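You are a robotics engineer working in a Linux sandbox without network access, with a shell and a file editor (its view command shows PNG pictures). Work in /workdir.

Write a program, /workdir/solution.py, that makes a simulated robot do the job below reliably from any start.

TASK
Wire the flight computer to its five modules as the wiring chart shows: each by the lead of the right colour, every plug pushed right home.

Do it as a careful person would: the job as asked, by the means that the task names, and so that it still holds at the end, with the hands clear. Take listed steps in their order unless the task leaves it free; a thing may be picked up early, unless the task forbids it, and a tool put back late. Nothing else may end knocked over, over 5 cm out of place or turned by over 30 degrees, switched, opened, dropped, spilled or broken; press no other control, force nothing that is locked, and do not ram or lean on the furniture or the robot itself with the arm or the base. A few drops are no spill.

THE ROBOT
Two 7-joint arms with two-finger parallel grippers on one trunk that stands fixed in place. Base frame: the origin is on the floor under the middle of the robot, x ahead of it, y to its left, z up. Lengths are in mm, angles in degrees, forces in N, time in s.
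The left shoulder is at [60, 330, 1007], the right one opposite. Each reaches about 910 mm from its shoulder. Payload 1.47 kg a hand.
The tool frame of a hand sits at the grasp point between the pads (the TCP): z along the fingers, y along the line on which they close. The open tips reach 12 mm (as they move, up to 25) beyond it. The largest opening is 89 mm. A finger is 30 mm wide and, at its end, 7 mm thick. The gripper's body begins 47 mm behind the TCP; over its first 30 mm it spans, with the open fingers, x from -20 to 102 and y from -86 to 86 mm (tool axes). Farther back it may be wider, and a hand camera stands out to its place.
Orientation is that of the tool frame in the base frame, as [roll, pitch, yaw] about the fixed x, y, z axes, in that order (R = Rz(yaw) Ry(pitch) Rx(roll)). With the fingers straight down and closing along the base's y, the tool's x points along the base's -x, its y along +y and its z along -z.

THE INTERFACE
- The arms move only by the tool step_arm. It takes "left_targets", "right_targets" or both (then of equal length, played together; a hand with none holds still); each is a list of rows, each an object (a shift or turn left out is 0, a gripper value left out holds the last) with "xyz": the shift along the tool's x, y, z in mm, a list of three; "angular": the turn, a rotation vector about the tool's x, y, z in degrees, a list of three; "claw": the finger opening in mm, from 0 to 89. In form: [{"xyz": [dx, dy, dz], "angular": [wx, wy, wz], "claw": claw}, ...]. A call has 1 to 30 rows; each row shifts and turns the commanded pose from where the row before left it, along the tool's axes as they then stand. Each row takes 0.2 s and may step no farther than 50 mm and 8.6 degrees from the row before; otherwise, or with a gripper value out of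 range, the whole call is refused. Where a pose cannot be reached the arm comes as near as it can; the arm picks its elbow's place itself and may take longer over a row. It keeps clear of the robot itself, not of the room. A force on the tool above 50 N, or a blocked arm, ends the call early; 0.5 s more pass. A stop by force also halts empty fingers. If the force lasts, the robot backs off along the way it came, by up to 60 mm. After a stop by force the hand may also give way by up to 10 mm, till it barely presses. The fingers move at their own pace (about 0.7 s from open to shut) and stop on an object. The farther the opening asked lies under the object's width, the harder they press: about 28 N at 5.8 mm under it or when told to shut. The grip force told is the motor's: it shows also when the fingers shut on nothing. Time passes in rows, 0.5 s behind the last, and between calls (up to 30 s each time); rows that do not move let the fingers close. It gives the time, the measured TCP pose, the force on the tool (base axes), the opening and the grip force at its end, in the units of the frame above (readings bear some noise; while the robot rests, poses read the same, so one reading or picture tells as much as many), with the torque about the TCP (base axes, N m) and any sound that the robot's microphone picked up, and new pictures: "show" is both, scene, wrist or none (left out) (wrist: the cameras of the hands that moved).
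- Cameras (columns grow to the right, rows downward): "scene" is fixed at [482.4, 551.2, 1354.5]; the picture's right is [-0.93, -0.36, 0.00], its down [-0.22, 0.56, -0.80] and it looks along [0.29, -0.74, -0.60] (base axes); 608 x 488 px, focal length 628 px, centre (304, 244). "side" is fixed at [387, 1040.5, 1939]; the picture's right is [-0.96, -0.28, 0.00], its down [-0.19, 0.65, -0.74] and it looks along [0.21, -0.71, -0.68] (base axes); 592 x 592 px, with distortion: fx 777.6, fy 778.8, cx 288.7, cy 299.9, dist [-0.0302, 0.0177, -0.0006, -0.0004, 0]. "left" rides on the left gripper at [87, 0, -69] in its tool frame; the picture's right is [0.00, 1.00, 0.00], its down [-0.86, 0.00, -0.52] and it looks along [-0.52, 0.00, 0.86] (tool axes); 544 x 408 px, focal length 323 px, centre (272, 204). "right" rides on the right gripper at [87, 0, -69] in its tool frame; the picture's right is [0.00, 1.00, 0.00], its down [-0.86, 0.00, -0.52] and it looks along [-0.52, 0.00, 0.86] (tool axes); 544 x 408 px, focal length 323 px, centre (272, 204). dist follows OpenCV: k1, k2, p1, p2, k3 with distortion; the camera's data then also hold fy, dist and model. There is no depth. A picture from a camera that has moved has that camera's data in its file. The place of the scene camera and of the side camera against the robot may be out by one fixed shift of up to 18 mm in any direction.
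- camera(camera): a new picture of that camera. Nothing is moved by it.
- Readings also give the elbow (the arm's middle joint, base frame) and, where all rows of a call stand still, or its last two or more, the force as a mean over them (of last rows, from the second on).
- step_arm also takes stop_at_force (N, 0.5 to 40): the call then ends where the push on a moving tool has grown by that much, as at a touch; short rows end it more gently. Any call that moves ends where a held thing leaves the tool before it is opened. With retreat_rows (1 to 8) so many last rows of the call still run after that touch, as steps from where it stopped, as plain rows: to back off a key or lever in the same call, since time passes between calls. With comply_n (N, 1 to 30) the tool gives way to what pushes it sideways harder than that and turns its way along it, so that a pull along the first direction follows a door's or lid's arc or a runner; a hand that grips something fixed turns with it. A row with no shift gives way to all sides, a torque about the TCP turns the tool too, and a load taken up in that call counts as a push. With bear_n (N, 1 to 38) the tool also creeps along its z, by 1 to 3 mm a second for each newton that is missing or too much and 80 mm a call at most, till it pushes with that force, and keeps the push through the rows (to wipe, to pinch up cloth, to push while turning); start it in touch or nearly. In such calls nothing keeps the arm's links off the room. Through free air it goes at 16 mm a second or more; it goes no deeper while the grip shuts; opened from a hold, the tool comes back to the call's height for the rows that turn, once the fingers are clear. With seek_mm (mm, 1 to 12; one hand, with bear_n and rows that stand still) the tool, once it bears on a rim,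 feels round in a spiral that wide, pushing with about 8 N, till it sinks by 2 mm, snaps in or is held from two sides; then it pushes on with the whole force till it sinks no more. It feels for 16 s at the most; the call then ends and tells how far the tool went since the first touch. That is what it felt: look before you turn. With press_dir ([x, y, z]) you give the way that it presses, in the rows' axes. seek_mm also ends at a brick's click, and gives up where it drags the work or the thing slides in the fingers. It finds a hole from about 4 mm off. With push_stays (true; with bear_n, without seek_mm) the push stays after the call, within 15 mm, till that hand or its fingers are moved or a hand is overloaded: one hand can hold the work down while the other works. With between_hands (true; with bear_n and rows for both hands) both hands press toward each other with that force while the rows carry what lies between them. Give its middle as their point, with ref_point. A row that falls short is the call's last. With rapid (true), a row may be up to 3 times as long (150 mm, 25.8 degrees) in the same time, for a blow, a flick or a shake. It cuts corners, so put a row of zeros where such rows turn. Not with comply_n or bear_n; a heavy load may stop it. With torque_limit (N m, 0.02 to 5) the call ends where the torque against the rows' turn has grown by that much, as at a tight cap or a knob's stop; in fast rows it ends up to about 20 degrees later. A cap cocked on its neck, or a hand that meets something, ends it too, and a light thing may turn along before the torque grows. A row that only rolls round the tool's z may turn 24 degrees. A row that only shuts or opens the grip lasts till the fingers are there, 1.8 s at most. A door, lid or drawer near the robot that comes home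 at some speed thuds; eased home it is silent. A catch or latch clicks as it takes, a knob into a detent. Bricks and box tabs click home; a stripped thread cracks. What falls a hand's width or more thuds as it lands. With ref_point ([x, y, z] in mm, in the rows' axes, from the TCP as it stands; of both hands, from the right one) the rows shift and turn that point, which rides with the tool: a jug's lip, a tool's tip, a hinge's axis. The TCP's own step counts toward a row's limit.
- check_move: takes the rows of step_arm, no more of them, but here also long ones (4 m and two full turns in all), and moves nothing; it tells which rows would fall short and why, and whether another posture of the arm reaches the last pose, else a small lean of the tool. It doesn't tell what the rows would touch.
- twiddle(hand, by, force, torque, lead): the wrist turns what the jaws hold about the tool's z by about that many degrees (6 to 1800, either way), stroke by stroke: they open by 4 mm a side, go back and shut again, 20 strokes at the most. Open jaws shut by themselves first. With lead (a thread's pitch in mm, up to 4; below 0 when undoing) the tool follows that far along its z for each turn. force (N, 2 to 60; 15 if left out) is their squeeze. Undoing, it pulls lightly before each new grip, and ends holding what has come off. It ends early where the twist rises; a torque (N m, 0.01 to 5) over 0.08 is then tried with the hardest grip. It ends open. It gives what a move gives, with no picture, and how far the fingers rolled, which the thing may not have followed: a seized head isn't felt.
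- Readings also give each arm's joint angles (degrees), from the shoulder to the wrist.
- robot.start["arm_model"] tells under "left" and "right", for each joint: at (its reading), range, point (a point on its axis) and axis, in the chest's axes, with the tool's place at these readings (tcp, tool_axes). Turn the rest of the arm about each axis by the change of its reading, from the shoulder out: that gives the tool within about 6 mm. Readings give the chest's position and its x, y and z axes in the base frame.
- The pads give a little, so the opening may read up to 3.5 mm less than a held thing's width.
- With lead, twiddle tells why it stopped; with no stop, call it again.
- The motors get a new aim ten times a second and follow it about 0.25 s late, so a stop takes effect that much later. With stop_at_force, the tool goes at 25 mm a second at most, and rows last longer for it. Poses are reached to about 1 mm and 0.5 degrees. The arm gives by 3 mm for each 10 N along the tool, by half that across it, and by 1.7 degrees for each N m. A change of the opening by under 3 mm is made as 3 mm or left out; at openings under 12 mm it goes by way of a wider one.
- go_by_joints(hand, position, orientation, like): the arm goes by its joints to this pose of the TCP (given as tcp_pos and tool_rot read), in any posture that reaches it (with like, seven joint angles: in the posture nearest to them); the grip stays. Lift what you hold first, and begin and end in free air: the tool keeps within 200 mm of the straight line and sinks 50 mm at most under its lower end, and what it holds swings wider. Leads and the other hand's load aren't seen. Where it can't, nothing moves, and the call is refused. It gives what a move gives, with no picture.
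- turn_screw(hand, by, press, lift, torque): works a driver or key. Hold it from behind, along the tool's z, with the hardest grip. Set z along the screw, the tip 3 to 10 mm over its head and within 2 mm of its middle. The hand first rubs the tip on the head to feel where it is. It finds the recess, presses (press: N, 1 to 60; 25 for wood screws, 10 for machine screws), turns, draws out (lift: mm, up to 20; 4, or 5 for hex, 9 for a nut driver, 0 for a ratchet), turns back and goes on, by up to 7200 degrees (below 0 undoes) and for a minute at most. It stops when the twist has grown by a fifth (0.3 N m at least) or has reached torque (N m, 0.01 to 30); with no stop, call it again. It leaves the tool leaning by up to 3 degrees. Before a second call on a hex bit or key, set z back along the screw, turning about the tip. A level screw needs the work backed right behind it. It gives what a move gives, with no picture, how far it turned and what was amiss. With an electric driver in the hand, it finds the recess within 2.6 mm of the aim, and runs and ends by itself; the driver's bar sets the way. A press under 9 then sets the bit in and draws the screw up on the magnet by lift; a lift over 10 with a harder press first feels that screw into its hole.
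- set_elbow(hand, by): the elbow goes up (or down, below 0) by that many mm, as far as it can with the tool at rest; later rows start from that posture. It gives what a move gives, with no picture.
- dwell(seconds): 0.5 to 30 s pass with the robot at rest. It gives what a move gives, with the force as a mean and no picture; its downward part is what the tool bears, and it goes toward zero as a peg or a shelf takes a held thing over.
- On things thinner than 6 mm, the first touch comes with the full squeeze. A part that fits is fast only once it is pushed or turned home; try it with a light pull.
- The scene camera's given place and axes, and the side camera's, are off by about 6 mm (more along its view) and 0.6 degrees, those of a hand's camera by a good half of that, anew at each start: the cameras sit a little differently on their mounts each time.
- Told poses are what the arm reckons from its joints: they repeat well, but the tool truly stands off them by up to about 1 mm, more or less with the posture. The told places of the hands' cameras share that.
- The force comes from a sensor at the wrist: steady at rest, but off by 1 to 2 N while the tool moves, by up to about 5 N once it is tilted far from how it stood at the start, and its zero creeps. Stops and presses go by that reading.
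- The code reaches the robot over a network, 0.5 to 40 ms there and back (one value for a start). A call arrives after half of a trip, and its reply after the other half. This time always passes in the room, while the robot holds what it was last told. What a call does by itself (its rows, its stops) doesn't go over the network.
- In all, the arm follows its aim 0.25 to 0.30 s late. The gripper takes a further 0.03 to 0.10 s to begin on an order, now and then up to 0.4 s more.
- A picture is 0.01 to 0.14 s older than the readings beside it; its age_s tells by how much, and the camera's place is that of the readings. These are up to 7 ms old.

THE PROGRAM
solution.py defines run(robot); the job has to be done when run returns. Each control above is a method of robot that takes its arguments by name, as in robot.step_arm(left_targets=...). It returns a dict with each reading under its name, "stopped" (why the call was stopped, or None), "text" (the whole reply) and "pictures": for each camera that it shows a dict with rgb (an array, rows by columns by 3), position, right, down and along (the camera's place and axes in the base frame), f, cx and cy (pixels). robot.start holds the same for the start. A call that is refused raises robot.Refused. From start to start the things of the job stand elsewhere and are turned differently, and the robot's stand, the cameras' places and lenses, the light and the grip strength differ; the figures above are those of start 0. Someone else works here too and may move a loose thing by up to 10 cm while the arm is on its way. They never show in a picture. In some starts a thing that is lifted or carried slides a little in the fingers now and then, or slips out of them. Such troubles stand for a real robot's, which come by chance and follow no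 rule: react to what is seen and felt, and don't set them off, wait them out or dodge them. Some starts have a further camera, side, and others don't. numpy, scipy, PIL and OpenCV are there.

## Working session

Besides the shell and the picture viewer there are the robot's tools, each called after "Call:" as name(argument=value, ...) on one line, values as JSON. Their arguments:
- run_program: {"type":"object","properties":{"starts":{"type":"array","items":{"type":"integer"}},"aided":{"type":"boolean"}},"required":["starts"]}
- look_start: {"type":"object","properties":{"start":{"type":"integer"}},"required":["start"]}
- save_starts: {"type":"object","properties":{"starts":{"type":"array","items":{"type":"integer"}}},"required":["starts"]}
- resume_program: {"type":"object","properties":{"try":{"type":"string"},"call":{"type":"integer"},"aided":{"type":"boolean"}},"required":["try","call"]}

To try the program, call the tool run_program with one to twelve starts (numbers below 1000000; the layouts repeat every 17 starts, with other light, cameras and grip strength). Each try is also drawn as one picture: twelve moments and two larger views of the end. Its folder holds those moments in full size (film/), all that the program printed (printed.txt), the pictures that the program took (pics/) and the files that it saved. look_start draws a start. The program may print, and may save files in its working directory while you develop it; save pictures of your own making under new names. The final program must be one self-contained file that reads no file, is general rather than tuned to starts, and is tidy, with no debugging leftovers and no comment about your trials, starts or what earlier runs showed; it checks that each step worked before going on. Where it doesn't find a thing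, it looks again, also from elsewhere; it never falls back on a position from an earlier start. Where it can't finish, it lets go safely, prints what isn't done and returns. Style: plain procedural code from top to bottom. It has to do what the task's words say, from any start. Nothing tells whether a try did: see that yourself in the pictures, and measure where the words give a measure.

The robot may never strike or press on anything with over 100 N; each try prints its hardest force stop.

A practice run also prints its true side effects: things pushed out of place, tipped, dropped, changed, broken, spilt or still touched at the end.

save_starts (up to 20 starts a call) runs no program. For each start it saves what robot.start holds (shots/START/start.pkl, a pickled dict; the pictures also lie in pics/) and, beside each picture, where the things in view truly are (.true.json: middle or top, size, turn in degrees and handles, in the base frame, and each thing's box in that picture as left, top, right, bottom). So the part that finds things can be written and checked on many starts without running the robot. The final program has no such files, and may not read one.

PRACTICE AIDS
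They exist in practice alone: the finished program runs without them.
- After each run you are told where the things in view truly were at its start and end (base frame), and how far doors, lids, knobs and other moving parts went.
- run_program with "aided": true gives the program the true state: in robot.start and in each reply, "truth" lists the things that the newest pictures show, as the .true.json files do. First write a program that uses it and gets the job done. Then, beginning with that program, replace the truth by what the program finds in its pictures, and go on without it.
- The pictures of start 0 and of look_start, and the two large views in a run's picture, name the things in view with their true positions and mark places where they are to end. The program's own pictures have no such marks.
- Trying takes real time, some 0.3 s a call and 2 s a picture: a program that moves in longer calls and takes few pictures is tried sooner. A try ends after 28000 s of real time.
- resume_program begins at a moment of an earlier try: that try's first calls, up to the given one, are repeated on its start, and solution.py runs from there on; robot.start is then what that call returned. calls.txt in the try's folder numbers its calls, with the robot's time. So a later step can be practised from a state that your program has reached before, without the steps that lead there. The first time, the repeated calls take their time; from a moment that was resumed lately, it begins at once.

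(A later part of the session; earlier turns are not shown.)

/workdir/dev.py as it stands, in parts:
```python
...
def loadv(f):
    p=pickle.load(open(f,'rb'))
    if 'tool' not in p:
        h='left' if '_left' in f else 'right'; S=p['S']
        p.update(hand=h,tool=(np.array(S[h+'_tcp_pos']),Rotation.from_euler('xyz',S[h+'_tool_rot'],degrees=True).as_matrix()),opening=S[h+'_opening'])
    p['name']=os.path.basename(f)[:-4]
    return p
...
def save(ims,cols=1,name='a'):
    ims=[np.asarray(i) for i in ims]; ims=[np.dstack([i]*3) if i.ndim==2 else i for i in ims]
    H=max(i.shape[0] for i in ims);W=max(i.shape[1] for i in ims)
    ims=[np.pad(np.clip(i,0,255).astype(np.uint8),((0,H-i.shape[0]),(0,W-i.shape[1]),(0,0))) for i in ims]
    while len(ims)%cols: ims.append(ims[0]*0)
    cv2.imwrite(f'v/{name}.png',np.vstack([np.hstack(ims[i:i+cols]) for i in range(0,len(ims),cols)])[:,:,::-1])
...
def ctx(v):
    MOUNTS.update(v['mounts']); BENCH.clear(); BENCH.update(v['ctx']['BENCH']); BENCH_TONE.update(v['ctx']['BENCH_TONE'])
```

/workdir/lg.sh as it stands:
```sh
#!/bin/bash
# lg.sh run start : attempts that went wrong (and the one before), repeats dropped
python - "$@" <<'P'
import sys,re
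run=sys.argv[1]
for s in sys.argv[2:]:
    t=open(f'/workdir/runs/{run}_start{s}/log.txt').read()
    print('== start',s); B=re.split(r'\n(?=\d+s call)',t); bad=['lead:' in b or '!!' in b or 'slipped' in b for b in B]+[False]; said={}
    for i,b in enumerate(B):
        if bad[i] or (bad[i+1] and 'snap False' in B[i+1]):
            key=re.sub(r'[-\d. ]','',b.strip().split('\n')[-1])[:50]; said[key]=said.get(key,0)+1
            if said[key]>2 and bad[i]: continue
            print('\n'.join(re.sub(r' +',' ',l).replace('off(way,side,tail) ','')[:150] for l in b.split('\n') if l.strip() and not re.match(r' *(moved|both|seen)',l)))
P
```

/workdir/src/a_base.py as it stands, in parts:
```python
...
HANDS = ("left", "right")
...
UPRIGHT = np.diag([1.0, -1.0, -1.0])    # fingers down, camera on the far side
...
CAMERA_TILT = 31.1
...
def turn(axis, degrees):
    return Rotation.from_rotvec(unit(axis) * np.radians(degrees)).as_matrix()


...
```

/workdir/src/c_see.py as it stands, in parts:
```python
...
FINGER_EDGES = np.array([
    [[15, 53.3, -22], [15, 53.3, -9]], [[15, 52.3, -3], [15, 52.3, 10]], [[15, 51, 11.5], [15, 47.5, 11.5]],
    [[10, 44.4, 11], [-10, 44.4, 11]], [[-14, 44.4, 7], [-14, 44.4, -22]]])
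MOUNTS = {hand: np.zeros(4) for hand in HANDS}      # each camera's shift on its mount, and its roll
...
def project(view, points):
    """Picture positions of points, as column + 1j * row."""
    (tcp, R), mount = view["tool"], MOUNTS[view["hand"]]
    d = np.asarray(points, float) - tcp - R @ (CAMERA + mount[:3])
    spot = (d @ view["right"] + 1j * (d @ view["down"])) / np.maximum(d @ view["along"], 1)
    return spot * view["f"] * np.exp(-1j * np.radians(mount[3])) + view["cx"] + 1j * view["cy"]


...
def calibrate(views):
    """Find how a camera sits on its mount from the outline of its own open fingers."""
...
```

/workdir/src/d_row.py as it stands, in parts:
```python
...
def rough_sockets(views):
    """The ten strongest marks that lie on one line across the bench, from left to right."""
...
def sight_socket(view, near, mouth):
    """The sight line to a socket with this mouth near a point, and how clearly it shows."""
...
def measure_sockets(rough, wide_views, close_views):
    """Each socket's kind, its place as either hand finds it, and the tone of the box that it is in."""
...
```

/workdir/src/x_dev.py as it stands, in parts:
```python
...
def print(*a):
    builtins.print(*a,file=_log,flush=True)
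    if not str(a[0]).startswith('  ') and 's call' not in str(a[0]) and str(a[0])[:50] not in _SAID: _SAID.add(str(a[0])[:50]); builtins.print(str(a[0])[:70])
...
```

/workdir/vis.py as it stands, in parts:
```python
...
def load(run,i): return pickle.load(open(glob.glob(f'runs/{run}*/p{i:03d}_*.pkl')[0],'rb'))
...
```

```bash
cd /workdir; ./lg.sh 022 1 19 | cut -c1-170 | head -120
```

```text
== start 1
163s call 126 pic 35 white done 0 L front R None
 hangs [660.8 -38.3 918.8] off [2.9 7.6 0.2] tail [0.08, -0.0, 1.0] twist 4 err [-2.2 0.7 3.8] tilt 2 yaw 19.0 z [892.0, 939.0]
 relook [ 1. -0.7 -0.3] tail [0.08, -0.01, 1.0] share 0.82 err [-1.2 1.1 4.5] tilt 2 yaw 19.0 z [892.0, 939.0]
 shut 10.0 F [-0.7 0.9 0.9]
 in right pic 47 [ 7.9 0.5 -2.7] tilt 3 wanted 4
203s call 161 pic 48 white done 0 L front R rear
 in right pic 48 [ 8.9 0.1 -3. ] tilt 3 wanted 0
 insert right snap False 17.1s end [-0.1 -1.1 9.5] turned 1.5 open 10.0 F [ 0.3 -1.9 10.1] q [ 28. 41. -4. 144. 24. -69. 4.] ['ch: [-0.3, -0.9, -3.7]'
white lead: the plug did not snap in
235s call 174 pic 49 white done 0 L front R None
 hangs [663.9 -43.8 914.6] off [ 6.1 2.1 -4. ] tail [0.06, 0.0, 1.0] twist 7 err [-0. 1.2 2.6] tilt 1 yaw 22.0 z [890.0, 937.0]
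 relook [ 0.4 -0.4 -0.3] tail [0.07, -0.0, 1.0] share 0.92 err [0.4 0.9 2.3] tilt 1 yaw 22.0 z [890.0, 937.0]
 shut 10.0 F [-1.1 0.8 1.3]
 in right pic 54 [ 9.9 0.4 -1.6] tilt 2 wanted 5
257s call 195 pic 55 white done 0 L front R rear
 in right pic 55 [10.8 0.4 -1.6] tilt 4 wanted 0
 insert right snap False 17.1s end [ 3.5 -0.9 8.9] turned 3.2 open 10.0 F [1.9 2.7 7.4] q [ 28. 42. -4. 143. 24. -70. 6.] ['uch: [4.1, -1.2, -3.0]']
white lead: the plug did not snap in
281s call 203 pic 56 white done 0 L front R carry
 !! 209 ['heard: thud']
564s call 419 pic 109 green done 0 L None R None
 choice left front [-19.5 0. 19.5] at [680.7 -19.5 746.5] width 15.5 cost 28 way [0.01, -0.02, -1.0] q [32. 61. -3. 57. 3. 61. 58.]
 relook [-0.6 -1.1 0.9] tail [0.87, 0.49, -0.05] share 0.97 err [0.2 0.9 1.4] tilt 90 yaw -60.0 z [740.0, 753.0]
green lead: the left hand fell short of its aim
685s call 498 pic 125 green done 0 L None R carry
 lay right [707.8 -50. 793.6] cost 56 effort 19 edge False
green lead: the right hand cannot reach [ 678. -50. 1024.]
694s call 500 pic 125 green done 0 L None R carry
 lay right [707.8 -50. 793.6] cost 56 effort 19 edge False
green lead: the right hand cannot reach [ 678. -50. 1024.]
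== start 19
226s call 169 pic 45 yellow done 0 L None R None
 choice left carry [ 0. -10. 27.] at [756. 114.6 741.9] width 3.4 cost 64 way [0.0, 0.0, -1.0] q [20. 59. -3. 63. -2. 49. 26.]
 !! stopped 190 step_arm stopped in row 4 (left hand): the force on the tool changed by as much as was asked; the commanded pose now li
 shut 2.8 F [-0.2 0. -0.6]
 in left pic 49 [ -2.8 -2.7 -55.2] tilt 87 wanted 90
277s call 202 pic 50 yellow done 0 L None R None
 choice left front [-19.5 0. 22.5] at [665.9 44. 746.3] width 12 cost 22 way [-0.06, 0.09, -0.99] q [31. 58. -6. 61. 2. 67. 68.]
 relook [0.1 0.3 0.2] tail [0.76, 0.65, -0.02] share 0.97 err [1.9 0.3 0.5] tilt 90 yaw -49.0 z [740.0, 752.0]
yellow lead: the left hand fell short of its aim
313s call 228 pic 55 yellow done 0 L None R None
 choice left front [-19.5 0. 23. ] at [666.4 95.3 746.7] width 12 cost 22 way [-0.03, -0.11, -0.99] q [ 10. 45. 11. 86. -2. 49. -18.]
 relook [ 2. -1.5 -0.9] tail [0.81, -0.58, 0.0] share 0.79 err [ 3.1 -3.4 -1.2] tilt 87 yaw -127.0 z [739.0, 755.0]
yellow lead: the left hand fell short of its aim
349s call 253 pic 60 yellow done 0 L None R None
 choice left carry [ 0. 0. 22.] at [717.4 96.7 744.2] width 3.4 cost 48 way [0.0, 0.0, -1.0] q [23. 61. -7. 56. 6. 63. 69.]
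 !! stopped 272 step_arm stopped in row 4 (left hand): the force on the tool changed by as much as was asked; the commanded pose now li
 shut 3.7 F [-0.9 0. -0.6]
 in left pic 64 [ 49.6 -2.4 -51.5] tilt 26 wanted 90
419s call 302 pic 71 yellow done 0 L front R None
 hangs [649. 36. 923.7] off [-9.5 6.6 4.5] tail [0.34, 0.04, 0.94] twist -11 err [ 1.5 -0. 0.3] tilt 19 yaw 6.0 z [895.0, 948.0]
 relook [ 0.2 0. -0.6] tail [0.35, 0.04, 0.93] share 0.91 err [ 1.7 0. -0.2] tilt 19 yaw 6.0 z [895.0, 948.0]
 shut 12.1 F [0.2 0.1 0.2]
 in right pic 76 [ 0.6 -0. -1.4] tilt 16 wanted 21
447s call 324 pic 77 yellow done 0 L front R rear
 in right pic 77 [ 1. 0.8 -1.7] tilt 5 wanted 0
 insert right snap False 17.4s end [ 1.7 8.3 12.4] turned 3.3 open 12.1 F [-3.1 -1.5 7.4] q [ 41. 42. -1. 134. 44. -62. -3.] ['ouch: [1.5, 8.4, -2.2]'
yellow lead: the plug did not snap in
481s call 338 pic 78 yellow done 0 L front R None
yellow lead: no plug is seen hanging
501s call 354 pic 82 yellow done 0 L front R None
yellow lead: no plug is seen hanging
533s call 380 pic 89 yellow done 0 L carry R None
 lay left [721.3 258.5 792.3] cost 7 effort 25 edge False
yellow lead: the left hand cannot reach [ 691. 259. 1022.]
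```

```bash
cd /workdir; cat dev.py; cat pv.py; ls runs/022_start1 | head -20; tail -3 runs/022_start1/calls.txt | cut -c1-300
```

```text
import pickle,glob,time,json,os,sys
for _f in sorted(glob.glob('/workdir/src/[a-w]_*.py')): exec(compile(open(_f).read(),_f,'exec'))
np.set_printoptions(precision=1,suppress=True,linewidth=200)
def loadv(f):
    p=pickle.load(open(f,'rb'))
    if 'tool' not in p:
        h='left' if '_left' in f else 'right'; S=p['S']
        p.update(hand=h,tool=(np.array(S[h+'_tcp_pos']),Rotation.from_euler('xyz',S[h+'_tool_rot'],degrees=True).as_matrix()),opening=S[h+'_opening'])
    p['name']=os.path.basename(f)[:-4]
    return p
def survey(s,run='013'):
    V=[loadv(f) for f in sorted(glob.glob(f'runs/{run}_start{s}/p[0-9]*.pkl'))]
    for h in HANDS: calibrate([v for v in V if v['hand']==h][:4])
    return V
def tag(V,t): return [v for v in V if v['name'].endswith(t)]
def save(ims,cols=1,name='a'):
    ims=[np.asarray(i) for i in ims]; ims=[np.dstack([i]*3) if i.ndim==2 else i for i in ims]
    H=max(i.shape[0] for i in ims);W=max(i.shape[1] for i in ims)
    ims=[np.pad(np.clip(i,0,255).astype(np.uint8),((0,H-i.shape[0]),(0,W-i.shape[1]),(0,0))) for i in ims]
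    while len(ims)%cols: ims.append(ims[0]*0)
    cv2.imwrite(f'v/{name}.png',np.vstack([np.hstack(ims[i:i+cols]) for i in range(0,len(ims),cols)])[:,:,::-1])
ST=[1,5,14,19,24,29,30,33]

def bench(V):
    BENCH_TONE.clear()
    for v in tag(V,'row'): learn_bench_tone(v)
    K=measure_sockets(rough_sockets(tag(V,'row')),tag(V,'row'),tag(V,'sock')); comp,mods=sort_sockets(K); note_bench(comp,mods); return comp,mods
KIND=dict(white='flat',green='square',red='round',blue='round',yellow='round')
def drawbox(v,c,A,kind,s=5,half=32,img=None):
    w=project(v,c); M=np.array([[s,0,-s*(w.real-half)],[0,s,-s*(w.imag-half)]])
    im=cv2.warpAffine(v['rgb'] if img is None else img,M,(2*half*s,2*half*s),flags=cv2.INTER_CUBIC)
    C=(project(v,np.vstack([box_corners(c,KINDS[kind]['body'],A),c+13*A[:,2],c+28*A[:,2]]))-w+half*(1+1j))*s
    for i,j in [(i,j) for i in range(8) for j in range(i) if bin(i^j).count('1')==1]+[(8,9)]:
        cv2.line(im,(int(C[i].real),int(C[i].imag)),(int(C[j].real),int(C[j].imag)),(255,0,255),1,cv2.LINE_AA)
    return im
LEAD={c:dict(KINDS[k],colour=c,kind=k) for c,k in KIND.items()}
def runv(run):
    d=glob.glob(f'runs/{run}*')[0] if not run.startswith('runs') else run
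    return [loadv(f) for f in sorted(glob.glob(d+'/p[0-9]*.pkl'))]
def ctx(v):
    MOUNTS.update(v['mounts']); BENCH.clear(); BENCH.update(v['ctx']['BENCH']); BENCH_TONE.update(v['ctx']['BENCH_TONE'])
import sys
exec(open('/workdir/dev.py').read())
# pv.py run start i j k ... [ / run start ...]
ims=[]
for part in ' '.join(sys.argv[1:]).split('/'):
    run,s,*idx=part.split()
    for i in idx:
        v=loadv(glob.glob(f'runs/{run}_start{s}/p{int(i):03d}_*.pkl')[0]); im=v['rgb'].copy()
        cv2.putText(im,f"s{s} {i} {v['hand'][0]} c{v.get('call')}",(3,14),0,.5,(255,255,0),1,cv2.LINE_AA); ims.append(im)
save(ims,3 if len(ims)!=4 else 2)
calls.txt
film
film.png
log.txt
p000_left.pkl
p001_right.pkl
p002_left.pkl
p003_left.pkl
p004_left.pkl
p005_left.pkl
p006_right.pkl
p007_right.pkl
p008_right.pkl
p009_right.pkl
p010_right.pkl
p011_left.pkl
p012_right.pkl
p013_right.pkl
p014_right.pkl
p015_right.pkl
516 708.7 s step_arm
517 709.8 s go_by_joints
518 710.5 s step_arm
```

```bash
cd /workdir; python pv.py 022 1 44 45 46 47 48 55; sed -n '/163s call/,/281s call/p' runs/022_start1/log.txt | grep -v moved | cut -c1-200
```

```text
163s call 126 pic 35 white done 0 L front R None
   both #14 cost 60 left [ 634.3   41.8 1229.3] [ 10.  13.   3.  78.  51.  67. -74.] other [645.7 -49.1 940.3] [ 37.  26.  -3. 125.  29. -37. -14.]
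   hangs [660.8 -38.3 918.8] off [2.9 7.6 0.2] tail [0.08, -0.0, 1.0] twist 4 err [-2.2  0.7  3.8] tilt 2 yaw 19.0 z [892.0, 939.0]
   relook [ 1.  -0.7 -0.3] tail [0.08, -0.01, 1.0] share 0.82 err [-1.2  1.1  4.5] tilt 2 yaw 19.0 z [892.0, 939.0]
   shut 10.0 F [-0.7  0.9  0.9]
   in right pic 47 off(way,side,tail) [ 7.9  0.5 -2.7] tilt 3 wanted 4
203s call 161 pic 48 white done 0 L front R rear
   both #15 cost -73 left [646.4  40.9 928.7] [  12.   25.    4.  104.   74.   46. -113.] other [644.6  -1.1 950.7] [ 24.  29.   6. 124.  -1. -42.  35.]
   in right pic 48 off(way,side,tail) [ 8.9  0.1 -3. ] tilt 3 wanted 0
   insert right snap False 17.1s end [-0.1 -1.1  9.5] turned 1.5 open 10.0 F [ 0.3 -1.9 10.1] q [ 28.  41.  -4. 144.  24. -69.   4.] ['ch: [-0.3, -0.9, -3.7]']
white lead: the plug did not snap in
226s call 168 pic 49 white done 0 L front R carry
235s call 174 pic 49 white done 0 L front R None
   both #14 cost 60 left [ 634.3   41.8 1229.3] [ 10.  13.   3.  78.  51.  67. -74.] other [645.7 -49.1 940.3] [ 37.  26.  -3. 125.  29. -37. -14.]
   hangs [663.9 -43.8 914.6] off [ 6.1  2.1 -4. ] tail [0.06, 0.0, 1.0] twist 7 err [-0.   1.2  2.6] tilt 1 yaw 22.0 z [890.0, 937.0]
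   relook [ 0.4 -0.4 -0.3] tail [0.07, -0.0, 1.0] share 0.92 err [0.4 0.9 2.3] tilt 1 yaw 22.0 z [890.0, 937.0]
   shut 10.0 F [-1.1  0.8  1.3]
   in right pic 54 off(way,side,tail) [ 9.9  0.4 -1.6] tilt 2 wanted 5
257s call 195 pic 55 white done 0 L front R rear
   both #15 cost -73 left [646.4  40.9 928.7] [  12.   25.    4.  104.   74.   46. -113.] other [644.6  -1.1 950.7] [ 24.  29.   6. 124.  -1. -42.  35.]
   in right pic 55 off(way,side,tail) [10.8  0.4 -1.6] tilt 4 wanted 0
   insert right snap False 17.1s end [ 3.5 -0.9  8.9] turned 3.2 open 10.0 F [1.9 2.7 7.4] q [ 28.  42.  -4. 143.  24. -70.   6.] ['uch: [4.1, -1.2, -3.0]']
white lead: the plug did not snap in
281s call 203 pic 56 white done 0 L front R carry
```

View /workdir/v/a.png

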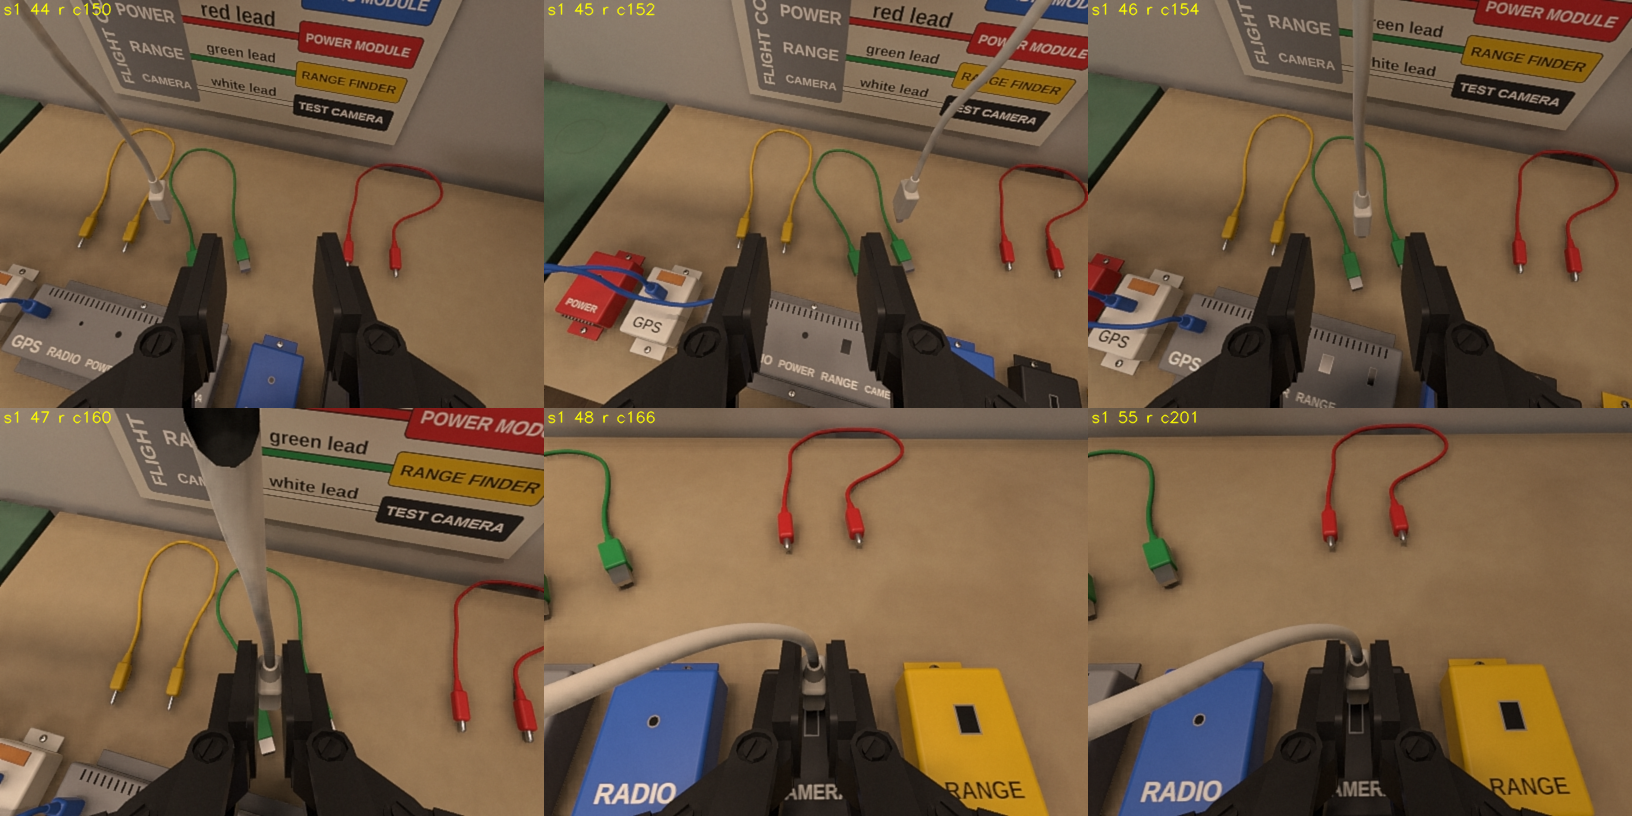

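```bash
cd /workdir; grep -h "hangs" runs/02[12]_start*/log.txt | sed -E 's/.*off (\[[^]]*\]) tail (\[[^]]*\]) twist (\S+) err (\[[^]]*\]) tilt (\S+).*/\1 \2 tw \3 e \4 t \5/' | tr -s ' ' | head -70; ./lg.sh 022 14 | cut -c1-150 | head -50
```

```text
 hangs [616.3 -21.8 907.5] off [-46.5 -29. -36.2] tail [-0.08, -0.31, 0.95] roll 18 err [-34.5 -8.4 -32.9] tilt 14 yaw -132.0 z [912.0, 966.0]
 hangs [631. -6.5 940.7] off [-31.8 -13.7 -3.1] tail [-0.17, -0.12, 0.98] roll 34 err [ 0.3 -2.3 0.2] tilt 11 yaw -135.0 z [912.0, 966.0]
 hangs [ 665.8 -203.3 970.3] off [ 1.8 -61.1 25.9] tail [-0.29, -0.04, 0.95] roll 38 err [ 1.2 -0.2 2.9] tilt 17 yaw 14.0 z [939.0, 993.0]
 hangs [ 660.9 -181.8 938.9] off [-3.1 0.4 -5.5] tail [-0.03, -0.04, 1.0] roll 6 err [-1.1 1.2 2.9] tilt 1 yaw 25.0 z [913.0, 961.0]
 hangs [ 658.4 -104.8 938.8] off [-5.6 -2.6 -5.6] tail [-0.01, 0.05, 1.0] roll 10 err [2.4 0.1 2.3] tilt 3 yaw 139.0 z [908.0, 961.0]
 hangs [ 658.5 -104.8 938.2] off [-5.4 -2.6 -6.2] tail [-0.01, 0.05, 1.0] roll 6 err [2.6 0.1 1.7] tilt 3 yaw 139.0 z [908.0, 961.0]
 hangs [ 658.4 -104.7 938.8] off [-5.6 -2.5 -5.6] tail [-0.01, 0.05, 1.0] roll 12 err [2.4 0.2 2.3] tilt 3 yaw 139.0 z [908.0, 961.0]
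 hangs [ 658.5 -104.9 938.6] off [-5.5 -2.7 -5.8] tail [-0.01, 0.05, 1.0] roll 2 err [2.5 0.1 2.1] tilt 3 yaw 139.0 z [908.0, 961.0]
 hangs [ 658.5 -104.9 938.4] off [-5.5 -2.8 -6. ] tail [-0.01, 0.05, 1.0] roll 8 err [2.5 0. 1.9] tilt 3 yaw 139.0 z [908.0, 961.0]
 hangs [ 654.3 -114.9 943.5] off [ -9.7 -12.7 -1. ] tail [0.45, 0.03, 0.89] roll 40 err [0.6 1.1 0.1] tilt 38 yaw 99.0 z [917.0, 966.0]
 hangs [ 606.8 -113.5 929.3] off [-57.2 -51.4 -15.1] tail [0.14, 0.15, 0.98] roll 46 err [-3.1 3.5 -9.2] tilt 14 yaw 152.0 z [914.0, 963.0]
 hangs [661.9 -60. 936.5] off [-2.1 2.1 -7.9] tail [-0.03, 0.03, 1.0] roll 13 err [ 1.9 -0. 2. ] tilt 1 yaw 141.0 z [911.0, 958.0]
 hangs [ 665.7 -258.3 937.9] off [ 1.7 3.9 -6.6] tail [-0.02, -0.0, 1.0] roll 73 err [ 1.7 -0.3 1.9] tilt 1 yaw 156.0 z [909.0, 960.0]
 hangs [ 665.4 -257.9 938.7] off [ 1.4 4.3 -5.7] tail [-0.03, 0.01, 1.0] roll 72 err [1.4 0.1 2.7] tilt 1 yaw 156.0 z [909.0, 960.0]
 hangs [ 665.8 -258.8 937.5] off [ 1.8 3.4 -6.9] tail [-0.02, -0.0, 1.0] roll 73 err [ 1.8 -0.8 1.5] tilt 1 yaw 156.0 z [909.0, 960.0]
 hangs [ 665.5 -258.2 938.1] off [ 1.5 3.9 -6.3] tail [-0.02, -0.0, 1.0] roll 72 err [ 1.5 -0.2 2.1] tilt 1 yaw 156.0 z [909.0, 960.0]
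 hangs [ 665.8 -258.4 937.8] off [ 1.8 3.7 -6.7] tail [-0.02, 0.0, 1.0] roll 73 err [ 1.8 -0.4 1.8] tilt 1 yaw 156.0 z [909.0, 960.0]
 hangs [ 665.8 -258.8 937.6] off [ 1.8 3.3 -6.8] tail [-0.02, -0.0, 1.0] roll 73 err [ 1.8 -0.8 1.6] tilt 1 yaw 156.0 z [909.0, 960.0]
 hangs [ 665.7 -258.3 938.1] off [ 1.7 3.8 -6.3] tail [-0.02, 0.0, 1.0] roll 72 err [ 1.7 -0.3 2.1] tilt 1 yaw 156.0 z [909.0, 960.0]
 hangs [ 665.5 -258. 938.5] off [ 1.5 4.1 -5.9] tail [-0.02, 0.0, 1.0] roll 73 err [ 1.5 -0. 2.5] tilt 1 yaw 156.0 z [909.0, 960.0]
 hangs [ 665.4 -258. 938.3] off [ 1.4 4.1 -6.1] tail [-0.03, 0.0, 1.0] roll 73 err [ 1.4 -0.1 2.3] tilt 1 yaw 156.0 z [909.0, 960.0]
 hangs [ 665.7 -258.5 937.9] off [ 1.7 3.6 -6.6] tail [-0.02, -0.0, 1.0] roll 72 err [ 1.7 -0.5 1.9] tilt 1 yaw 156.0 z [909.0, 960.0]
 hangs [ 665.5 -258.5 937.8] off [ 1.5 3.6 -6.7] tail [-0.02, 0.0, 1.0] roll 73 err [ 1.5 -0.5 1.8] tilt 1 yaw 156.0 z [909.0, 960.0]
 hangs [ 665.4 -258.2 938.2] off [ 1.4 3.9 -6.2] tail [-0.02, -0.0, 1.0] roll 72 err [ 1.4 -0.2 2.2] tilt 1 yaw 156.0 z [909.0, 960.0]
 hangs [ 665.6 -258.5 937.8] off [ 1.6 3.7 -6.7] tail [-0.02, 0.0, 1.0] roll 73 err [ 1.6 -0.5 1.8] tilt 1 yaw 156.0 z [909.0, 960.0]
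 hangs [649.7 10.7 940.8] off [-13.7 3.5 -3.4] tail [-0.17, 0.01, 0.99] roll 33 err [-0. -0.4 2.3] tilt 9 yaw 179.0 z [910.0, 964.0]
 hangs [660.4 -33.4 938.3] off [-3. -0.6 -6. ] tail [-0.01, -0.02, 1.0] roll 4 err [ 1.4 -0.4 0.3] tilt 1 yaw 25.0 z [915.0, 963.0]
 hangs [ 665.2 -100.8 934.2] off [ 1.9 -9.3 -9.6] tail [0.03, -0.02, 1.0] roll 14 err [ 1.2 -0.8 0.7] tilt 3 yaw 134.0 z [906.0, 958.0]
[-29.3 -14.7 -4.2] [-0.14, -0.13, 0.98] tw -32 e [-0.3 -3. -1.1] t 12
[2.9 7.6 0.2] [0.08, -0.0, 1.0] tw 4 e [-2.2 0.7 3.8] t 2
[ 6.1 2.1 -4. ] [0.06, 0.0, 1.0] tw 7 e [-0. 1.2 2.6] t 1
[ -3.9 -0.9 -20.4] [0.07, -0.11, 0.99] tw -3 e [-2. 2.1 5.2] t 7
[ 1.5 0.8 -2. ] [-0.03, -0.03, 1.0] tw 13 e [1.4 1.5 1.2] t 2
[ 18.6 -12.3 -7.6] [0.06, -0.18, 0.98] tw 20 e [ 0.5 -2.6 -1.5] t 11
[ 23.6 -25.1 58.2] [-0.03, -0.58, 0.82] tw -10 e [ 2.9 -2. 0.6] t 43
[ 13.3 -23.5 47.4] [-0.08, -0.38, 0.92] tw -16 e [ 2.7 -2.7 0.8] t 49
[ 14. -24.7 44.3] [-0.05, -0.42, 0.9] tw -25 e [ 1.3 -0.9 1.6] t 50
[ 7.3 -64.1 58.1] [-0.53, 0.09, 0.84] tw -45 e [-1.7 4. 6.5] t 47
[ 14.1 -34.1 22.8] [-0.0, -0.09, 1.0] tw 4 e [ 2.4 -0.8 3. ] t 6
[-5.2 4.3 -5.3] [0.03, -0.02, 1.0] tw 1 e [0. 0.6 2.4] t 2
[-2. -3.5 -7.9] [0.0, -0.03, 1.0] tw 6 e [2.2 0.1 2.3] t 2
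[ 0.8 -7.1 -9. ] [0.03, 0.01, 1.0] tw -11 e [ 2.1 -0.8 2.2] t 3
[-14. -1.3 -2.7] [-0.17, -0.01, 0.99] tw 30 e [ 0.7 -0.7 2. ] t 9
[-8.6 1.8 -5.2] [0.03, -0.03, 1.0] tw -1 e [-0.1 -0.1 2. ] t 2
[-9.5 6.6 4.5] [0.34, 0.04, 0.94] tw -11 e [ 1.5 -0. 0.3] t 19
[ -9.8 -1.4 -10.5] [0.02, 0.02, 1.0] tw 11 e [ 1.6 -0.6 -0.5] t 3
[ 3.1 3.3 -3.6] [0.02, -0.03, 1.0] tw 18 e [0.7 2.2 2.9] t 2
[12. 0.7 2. ] [0.0, 0.04, 1.0] tw 7 e [1.5 2.5 2. ] t 3
[32.3 31.6 -0.8] [-0.03, 0.01, 1.0] tw -28 e [1.9 2.5 2.2] t 2
[ 7.6 -6.5 -9.5] [0.02, 0.03, 1.0] tw -12 e [ 1.2 -0. 1.4] t 3
[-2.1 -1.1 -4.2] [-0.02, -0.04, 1.0] tw -4 e [1.4 1.8 1.3] t 3
[-9.8 -0.5 -5.8] [-0.08, -0.13, 0.99] tw -4 e [-0.2 2.5 1.7] t 8
[-9.8 -2.6 -6.2] [-0.1, -0.17, 0.98] tw -3 e [0.8 1.4 2.3] t 10
[-6.1 -0.1 -2.9] [-0.09, -0.15, 0.98] tw -1 e [1.5 2.9 1.6] t 9
[-9. 0.3 -3.2] [-0.11, -0.18, 0.98] tw -1 e [0.7 1.4 1.3] t 11
== start 14
68s call 51 pic 17 blue done 0 L None R front
 hangs [ 682.9 -174.9 977.9] off [ 23.6 -25.1 58.2] tail [-0.03, -0.58, 0.82] twist -10 err [ 2.9 -2. 0.6] tilt 43 yaw 93.0 z [952.0, 999.0]
 relook [-0.5 0.8 0. ] tail [0.05, -0.66, 0.75] share 0.87 err [ 2.3 -1.1 0.8] tilt 43 yaw 93.0 z [952.0, 999.0]
blue lead: the left hand missed the lead
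95s call 69 pic 21 blue done 0 L None R front
 hangs [ 672.5 -173.3 967.1] off [ 13.3 -23.5 47.4] tail [-0.08, -0.38, 0.92] twist -16 err [ 2.7 -2.7 0.8] tilt 49 yaw 93.0 z [943.0, 987.0]
 relook [ 0.4 -0.3 -1.2] tail [-0.03, -0.59, 0.81] share 0.89 err [ 3. -2.8 -0.2] tilt 49 yaw 93.0 z [943.0, 987.0]
blue lead: the left hand missed the lead
181s call 135 pic 38 blue done 0 L None R front
 hangs [ 666.5 -213.9 977.8] off [ 7.3 -64.1 58.1] tail [-0.53, 0.09, 0.84] twist -45 err [-1.7 4. 6.5] tilt 47 yaw 43.0 z [948.0, 993.0]
 relook [-0.4 -2.5 -1.6] tail [-0.6, -0.13, 0.79] share 0.87 err [-2. 1.8 5. ] tilt 47 yaw 43.0 z [948.0, 993.0]
 shut 12.9 F [ 0.9 -0.2 0. ]
 in left pic 42 [ 2.7 -1.1 -4.9] tilt 42 wanted 39
208s call 154 pic 43 blue done 0 L rear R front
 in left pic 43 [ 2.5 1. -4.8] tilt 22 wanted 0
 insert left snap False 17.4s end [-1.2 -5.5 2.8] turned 1.1 open 12.0 F [ 3.8 -1.8 8.1] q [ 94. 63. -47. 124. 52. -28. 24.] ['h: [-1.6, -5.4, -11.3]'
blue lead: the plug did not snap in
652s call 474 pic 122 green done 0 L None R None
 choice right carry [ 0. 0. 22.] at [ 737.3 -220.5 744.7] width 3.4 cost 47 way [0.0, -0.0, -1.0] q [11. 58. -3. 63. 3. 60. 34.]
 !! stopped 494 step_arm stopped in row 4 (right hand): the force on the tool changed by as much as was asked; the commanded pose now l
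 shut 3.3 F [0.2 0. 0.7]
 in right pic 126 [ -2. -3.1 -47. ] tilt 89 wanted 90
683s call 497 pic 127 green done 0 L None R carry
 lay right [709.2 -50. 792.5] cost 5 effort 20 edge False
green lead: the right hand cannot reach [ 679. -50. 1022.]
689s call 499 pic 127 green done 0 L None R carry
 lay right [709.2 -50. 792.5] cost 5 effort 20 edge False
green lead: the right hand cannot reach [ 679. -50. 1022.]
```

```bash
cd /workdir; cat t25.py | head -40; cat > t26.py <<'E'
exec(open('/workdir/dev.py').read())
ims=[]
for s in (1,5,14,19):
    V=[loadv(f) for f in sorted(glob.glob(f'runs/022_start{s}/p0[01]*.pkl'))][:11]
    for h in HANDS:
        W=[v for v in V[:10] if v['hand']==h]
        out=[]
        for sub in ([W[0]],W,W[1:3],W[3:]):
            calibrate(sub); out.append(MOUNTS[h].copy())
        print(s,h,W[0]['f'],W[0]['opening'],*out)
        if s==5:
            calibrate(W); v=W[2]; im=cv2.resize(np.uint8(np.clip(np.mean([w['rgb'] for w in W],0)*2,0,255)),None,fx=3,fy=3,interpolation=cv2.INTER_CUBIC)
            E=np.concatenate([FINGER_EDGES,FINGER_EDGES*(1,-1,1)]); P=project(v,v['tool'][0]+E@v['tool'][1].T)*3+1+1j
            for a,b in P: cv2.line(im,(int(a.real),int(a.imag)),(int(b.real),int(b.imag)),(255,0,255),1)
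            ims.append(np.hstack([im[700:,60:500],im[700:,-500:-60]]))
save(ims,1)
E
python t26.py
```

```text
exec(open('dev.py').read())
st=pickle.load(open('shots/0/start.pkl','rb')); load_arms(st); NOW.update(st)
V=survey(14); comp,mods=bench(V); BENCH['row_y']=(-450,250)
for lean in (26,20,16,12,8):
  for h,ys in (('right',(-440,-390,-315,-240,-140,-50,56)),('left',(-135,-50,20,100,170,245))):
    out=[]
    for y in ys:
        q,c=postures(h,[grip_pose((np.array([583,y,782.5]),np.eye(3)),(15.5,lean,14))],PARKED); out.append(f'{y}:{c[0]:.0f}({q[0,4]:.0f},{q[0,5]:.0f})')
    print(lean,h,*out)
for s,y0 in ((1,100),(5,0),(14,-50),(19,100)):
    V=[loadv(f) for f in sorted(glob.glob(f'runs/022_start{s}/p00*.pkl'))]; ctx(loadv(glob.glob(f'runs/022_start{s}/p011*.pkl')[0]))
    K=measure_sockets(rough_sockets(V[:2]),V[:2],V[2:]); ys=np.array([145,70,-3,-44,-85,-126,-167,-240,-315,-390])+y0
    print(s,MOUNTS)
    for h in HANDS: print('  ',h,*[(k[h]-(583.3,y,769)).round(1).tolist() for k,y in zip(K,ys) if h in k])
1 left 323.0 88.8 [-0.4 -0.9 -1.4  0.1] [-0.4 -0.8 -1.3  0.2] [-0.4 -0.8 -1.3  0.2] [-0.4 -0.8 -1.3  0.2]
1 right 323.0 88.8 [ 0.1  1.2 -5.2  0.4] [ 0.1  1.3 -5.1  0.5] [ 0.   1.3 -5.1  0.5] [ 0.1  1.3 -5.1  0.5]
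5 left 323.0 88.8 [-0.8  4.8 -0.5  0. ] [-0.8  4.9 -0.5  0. ] [-0.7  4.9 -0.5  0. ] [-0.8  4.9 -0.5  0. ]
5 right 323.0 88.8 [-0.7  1.8 -4.1 -0.2] [-0.7  1.8 -4.1 -0.2] [-0.7  1.8 -4.1 -0.2] [-0.7  1.8 -4.1 -0.2]
14 left 323.0 88.8 [ 1.4 -2.3 -2.9  0.3] [ 1.5 -2.3 -2.8  0.3] [ 1.5 -2.3 -2.8  0.3] [ 1.4 -2.3 -2.8  0.3]
14 right 323.0 88.8 [-3.6 -0.2 -0.9 -0. ] [-3.6 -0.2 -0.9  0. ] [-3.6 -0.2 -0.9 -0. ] [-3.6 -0.2 -0.9 -0. ]
19 left 323.0 88.7 [-2.7  1.5 -2.7  0.2] [-2.8  1.5 -2.7  0.2] [-2.8  1.5 -2.6  0.2] [-2.7  1.4 -2.7  0.2]
19 right 323.0 88.7 [-1.4 -0.1  1.7  0.2] [-1.4 -0.1  1.8  0.1] [-1.4 -0.1  1.7  0.1] [-1.4 -0.2  1.8  0.1]
```

View /workdir/v/a.png

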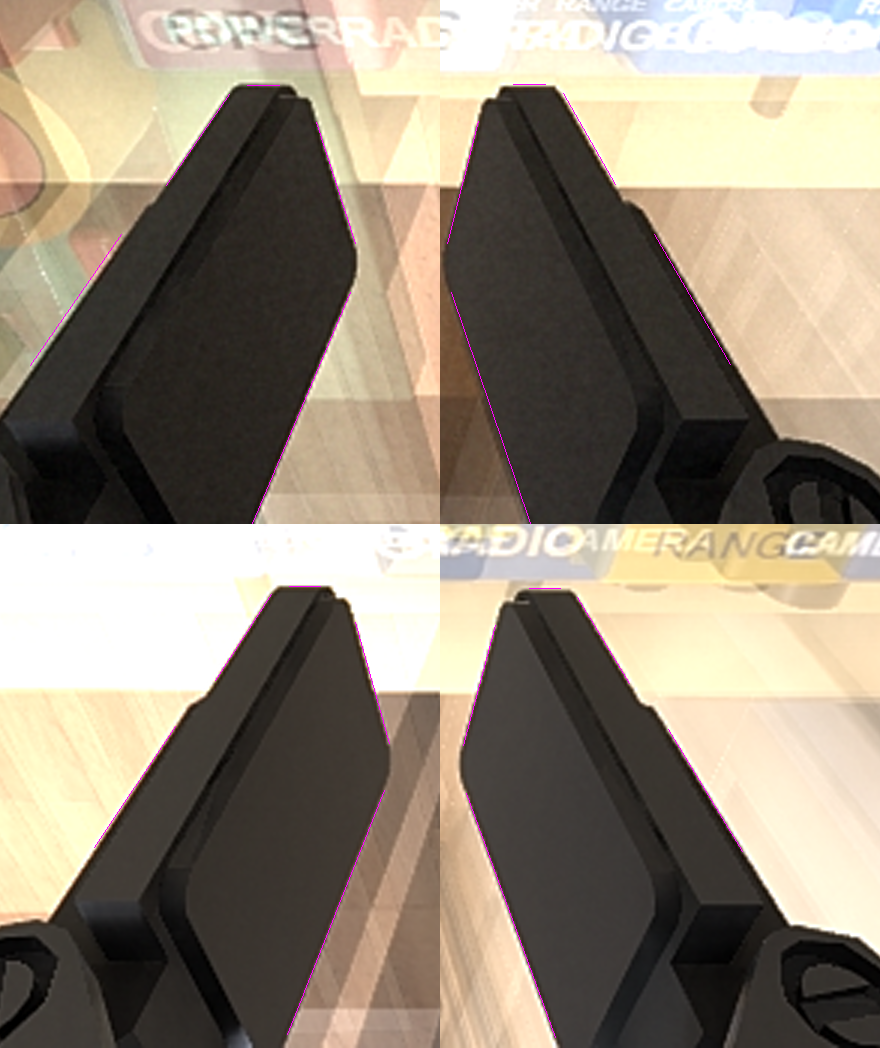

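```bash
cd /workdir; cat > t27.py <<'E'
exec(open('/workdir/dev.py').read())
from scipy.optimize import least_squares
M=[(6.4,6.4),(4.4,4.4),(4.4,4.4),(4.4,4.4),(6.4,6.4),(13,9),(13,5.6),(4.4,4.4),(13,5.6),(13,9)]
for s,y0 in ((5,0),(1,100),(14,-50)):
    V=[loadv(f) for f in sorted(glob.glob(f'runs/022_start{s}/p00*.pkl'))]; ctx(loadv(glob.glob(f'runs/022_start{s}/p011*.pkl')[0]))
    K=measure_sockets(rough_sockets(V[:2]),V[:2],V[2:]); ys=np.array([145,70,-3,-44,-85,-126,-167,-240,-315,-390])+y0
    for h in HANDS:
        print(s,h,MOUNTS[h],*[(k[h]-(583.3,y,769)).round(1).tolist() for k,y in zip(K,ys) if h in k])
        if s!=5: continue
        for v in V:
            if v['hand']!=h: continue
            out=[]
            for y,m in zip(ys,M):
                P=np.array([583.3,y,769]); line,c=sight_socket(v,P,m)
                if c>0.07:
                    e,w=line; out.append((y,(e+w*(769-e[2])/w[2]-P)[:2].round(1).tolist()))
            print('   ',v['tool'][0],*out)
E
python t27.py; python - <<'E'
import json,glob
for s in (5,):
    T=json.load(open(glob.glob(f'/workdir/shots/{s}/pics/*scene*.true.json')[0]))
    T=T if isinstance(T,list) else T.get('things',T)
    for t in T:
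        if 'plug' not in t['name'] and 'lead' not in t['name']: print(t['name'],t.get('centre'),t.get('top'),t.get('yaw'))
E
```

```text
5 left [-0.8  4.9 -0.5  0. ] [0.7, -0.6, 1.2] [0.4, -1.2, 1.2] [0.0, -0.6, 1.2] [-0.2, -0.3, 1.2] [0.1, -0.4, 1.2] [-0.1, 0.1, 1.2] [0.4, 1.1, 1.2]
    [682.6  59.9 990.4] (np.int64(145), [-0.2, 2.2]) (np.int64(70), [-0.4, 1.8]) (np.int64(-3), [-0.6, 1.8]) (np.int64(-44), [-0.8, 2.0]) (np.int64(-85), [-1.0, 2.0]) (np.int64(-126), [-1.2, 2.2]) (np.int64(-167), [-1.0, 2.4])
    [586.1 127.1 850.5] (np.int64(145), [-0.0, 0.4]) (np.int64(70), [-0.4, 0.2])
    [586.4  49.5 850.3] (np.int64(145), [0.0, -0.6]) (np.int64(70), [-0.6, -1.0]) (np.int64(-3), [-1.0, -1.0]) (np.int64(-44), [-1.4, -0.8])
    [586.1 -27.4 850.1] (np.int64(70), [-0.2, -0.8]) (np.int64(-3), [-0.6, -1.2]) (np.int64(-44), [-1.0, -1.2]) (np.int64(-85), [-1.2, -1.2]) (np.int64(-126), [-1.4, -1.2])
    [ 586.4 -104.1  849.1] (np.int64(-3), [0.4, 0.2]) (np.int64(-44), [0.4, 0.2]) (np.int64(-85), [-0.0, 0.2]) (np.int64(-126), [-0.2, 0.4]) (np.int64(-167), [-0.2, 0.6])
5 right [-0.7  1.8 -4.1 -0.2] [-1.8, 2.7, -3.7] [-1.8, 1.5, -3.7] [-1.2, 0.2, -3.7] [-1.4, -1.0, -3.7] [-1.2, -1.7, -3.7] [-1.5, -1.1, -3.7] [-1.4, -0.1, -3.7] [-2.3, -2.1, -3.7]
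    [ 683.1 -259.9  990.6] (np.int64(-3), [2.8, 3.0]) (np.int64(-44), [2.8, 2.8]) (np.int64(-85), [2.6, 2.6]) (np.int64(-126), [2.4, 2.4]) (np.int64(-167), [2.4, 2.4]) (np.int64(-240), [2.6, 2.4]) (np.int64(-315), [2.2, 2.6]) (np.int64(-390), [2.2, 3.0])
    [586.2 -62.2 850.3] (np.int64(-3), [0.4, 1.2]) (np.int64(-44), [0.4, 1.0]) (np.int64(-85), [0.2, 0.8]) (np.int64(-126), [0.2, 0.6]) (np.int64(-167), [0.4, 0.8])
    [ 585.9 -164.6  850.2] (np.int64(-44), [2.0, -1.8]) (np.int64(-85), [1.4, -1.8]) (np.int64(-126), [1.2, -2.0]) (np.int64(-167), [0.8, -2.0]) (np.int64(-240), [0.2, -1.8])
    [ 586.4 -263.5  850.1] (np.int64(-167), [1.2, 1.2]) (np.int64(-240), [1.0, 0.8]) (np.int64(-315), [0.8, 1.0]) (np.int64(-390), [0.6, 1.4])
    [ 586.  -367.2  849.6] (np.int64(-315), [0.6, -1.4]) (np.int64(-390), [0.0, -1.6])
1 left [-0.4 -0.8 -1.3  0.2] [-0.7, -1.1, 0.4] [-0.9, -0.5, 0.4] [-0.9, -0.5, 0.4] [-1.1, -0.6, 0.4] [-1.3, -0.4, 0.4] [-1.4, -0.2, 0.4] [-1.5, -0.0, 0.4]
1 right [ 0.1  1.3 -5.1  0.5] [0.2, 0.4, -1.0] [0.2, 0.1, -1.0] [-0.1, 0.4, -1.0] [-0.2, 0.2, -1.0] [-0.2, 0.0, -1.0] [-0.1, -0.4, -1.0] [0.3, -0.9, -1.0] [-0.0, -1.4, -1.0]
14 left [ 1.5 -2.3 -2.8  0.3] [0.9, 0.3, 0.9] [1.0, 0.2, 0.9] [1.0, 0.0, 0.9] [1.0, 0.1, 0.9] [1.0, -0.0, 0.9] [1.2, 0.1, 0.9] [1.2, 0.2, 0.9]
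14 right [-3.6 -0.2 -0.9  0. ] [0.4, 0.6, 0.6] [0.6, 0.5, 0.6] [0.7, 0.5, 0.6] [0.6, 0.6, 0.6] [0.8, 0.6, 0.6] [0.9, 0.5, 0.6] [1.0, 0.4, 0.6] [1.0, 0.7, 0.6]
red tape gun [464.0, 349.0, 769.0] None 2.0
```

```bash
cd /workdir; cat > t28.py <<'E'
exec(open('/workdir/dev.py').read())
np.set_printoptions(precision=2)
for s,y0 in ((5,0),(14,-50)):
    V=[loadv(f) for f in sorted(glob.glob(f'runs/022_start{s}/p00*.pkl'))]
    for v in V[2:]:
        h=v['hand']; tcp,R=v['tool']; S=v['S']
        A=np.column_stack([v['right'],v['down'],v['along']]); A0=R@turn(Y,-CAMERA_TILT)@np.column_stack([Y,-X,Z])
        print(s,h,tcp,Rotation.from_matrix(R@UPRIGHT.T).as_rotvec(True),'cam',R.T@(v['position']-tcp),Rotation.from_matrix(A@A0.T).as_rotvec(True),v.get('age_s'),S['time'],np.round(S[h+'_joint angles']))
E
python t28.py; head -20 runs/022_start5/calls.txt | tr '\n' ';'
```

```text
5 left [586.1 127.1 850.5] [0.  0.  0.3] cam [ 85.6    0.95 -68.1 ] [ 0.01  0.08 -0.  ] 0.123 19.1 [ 20.  25.   1. 104.  -0.  52.  22.]
5 left [586.4  49.5 850.3] [ 0.1  0.1 -0. ] cam [ 85.48   0.98 -68.15] [ 0.01  0.02 -0.01] 0.103 20.0 [26. 31.  3. 94. -2. 55. 29.]
5 left [586.1 -27.4 850.1] [ 0.   0.1 -0. ] cam [ 85.48   1.3  -68.25] [0.07 0.04 0.01] 0.108 21.0 [32. 39.  4. 81. -3. 60. 36.]
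5 left [ 586.4 -104.1  849.1] [ 0.1  0.1 -0. ] cam [ 85.58   1.38 -68.25] [ 0.03  0.02 -0.01] 0.12 22.2 [37. 51.  4. 61. -3. 68. 41.]
5 right [586.2 -62.2 850.3] [-0.1  0.1 -0.1] cam [ 86.98  -0.03 -69.15] [0.01 0.1  0.01] 0.131 29.1 [28. 30. -1. 96.  0. 54. 27.]
5 right [ 585.9 -164.6  850.2] [-0.   0.  -0.1] cam [ 86.7    0.35 -69.5 ] [ 0.    0.06 -0.03] 0.131 30.1 [ 17.  23.   0. 107.  -0.  50.  18.]
5 right [ 586.4 -263.5  850.1] [0.1 0.  0.1] cam [ 86.6    0.23 -69.4 ] [0.05 0.04 0.01] 0.123 31.9 [  9.  19.  -2. 112.   1.  48.   6.]
5 right [ 586.  -367.2  849.6] [0.2 0.  0. ] cam [ 86.8    0.16 -69.3 ] [ 0.01  0.06 -0.03] 0.132 32.8 [ -3.  19.  -2. 113.   1.  48.  -5.]
14 left [586.   76.  850.4] [-0.1  0.   0. ] cam [ 87.2    1.12 -68.3 ] [ 0.11 -0.02  0.13] 0.025 18.6 [23. 29.  3. 98. -2. 54. 27.]
14 left [586.7  10.8 850.3] [-0.   0.1  0.1] cam [ 86.88   1.65 -68.15] [0.07 0.02 0.04] 0.033 19.6 [28. 35.  4. 88. -3. 57. 33.]
14 left [586.5 -55.2 850.1] [-0.   0.1  0.1] cam [ 86.98   1.15 -67.95] [ 0.07 -0.01  0.02] 0.034 20.7 [33. 43.  5. 75. -4. 63. 38.]
14 left [ 586.  -120.2  849.6] [-0.   0.1  0.1] cam [ 87.28   1.35 -68.75] [ 0.04 -0.01  0.03] 0.032 21.9 [38. 54.  5. 55. -4. 71. 42.]
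14 right [ 586.8 -113.5  849.7] [0.  0.  0.1] cam [ 86.7    0.15 -69.  ] [ 0.02 -0.01  0.05] 0.022 29.6 [ 22.  26.  -0. 102.   0.  52.  22.]
14 right [ 586.1 -213.5  849.6] [ 0.1 -0.1  0.1] cam [ 86.72  -0.07 -69.45] [ 0.04 -0.07  0.05] 0.029 31.4 [ 15.  21.  -2. 110.   1.  49.  12.]
14 right [ 585.9 -316.1  849.5] [ 0.1 -0.2  0. ] cam [ 87.04  -0.32 -69.2 ] [ 0.08 -0.    0.1 ] 0.026 32.6 [  6.  19.  -5. 114.   2.  48.  -0.]
14 right [ 586.4 -416.9  849. ] [ 0.1 -0.1  0.1] cam [ 86.62   0.33 -69.35] [ 0.07 -0.07 -0.  ] 0.031 33.6 [ -7.  20.  -3. 112.   2.  48. -11.]
1 3.6 s go_by_joints;2 5.7 s go_by_joints;3 8.0 s go_by_joints;4 9.4 s go_by_joints;5 11.5 s go_by_joints;6 11.5 s camera;7 14.2 s go_by_joints;8 14.2 s camera;9 17.0 s go_by_joints;10 19.1 s go_by_joints;11 19.1 s camera;12 20.0 s go_by_joints;13 20.0 s camera;14 21.0 s go_by_joints;15 21.0 s camera;16 22.2 s go_by_joints;17 22.2 s camera;18 24.1 s go_by_joints;19 25.6 s go_by_joints;20 27.6 s go_by_joints;
```

```bash
cd /workdir; python pv.py 022 1 112 113 114 / 022 19 54 59 60; sed -n '440,447p' runs/022_start1/calls.txt | tr '\n' ';'; echo; sed -n '219,229p' runs/022_start19/calls.txt | tr '\n' ';'
```

```text
440 595.5 s step_arm;441 596.2 s step_arm;442 598.6 s step_arm;443 599.7 s step_arm;444 601.2 s step_arm;445 603.6 s go_by_joints;446 605.9 s go_by_joints;447 607.8 s step_arm;
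219 298.5 s camera;220 301.6 s step_arm;221 302.3 s step_arm;222 303.0 s step_arm;223 303.8 s step_arm;224 305.5 s step_arm;225 306.7 s step_arm;226 308.7 s step_arm;227 311.1 s go_by_joints;228 312.7 s go_by_joints;229 313.8 s step_arm;
```

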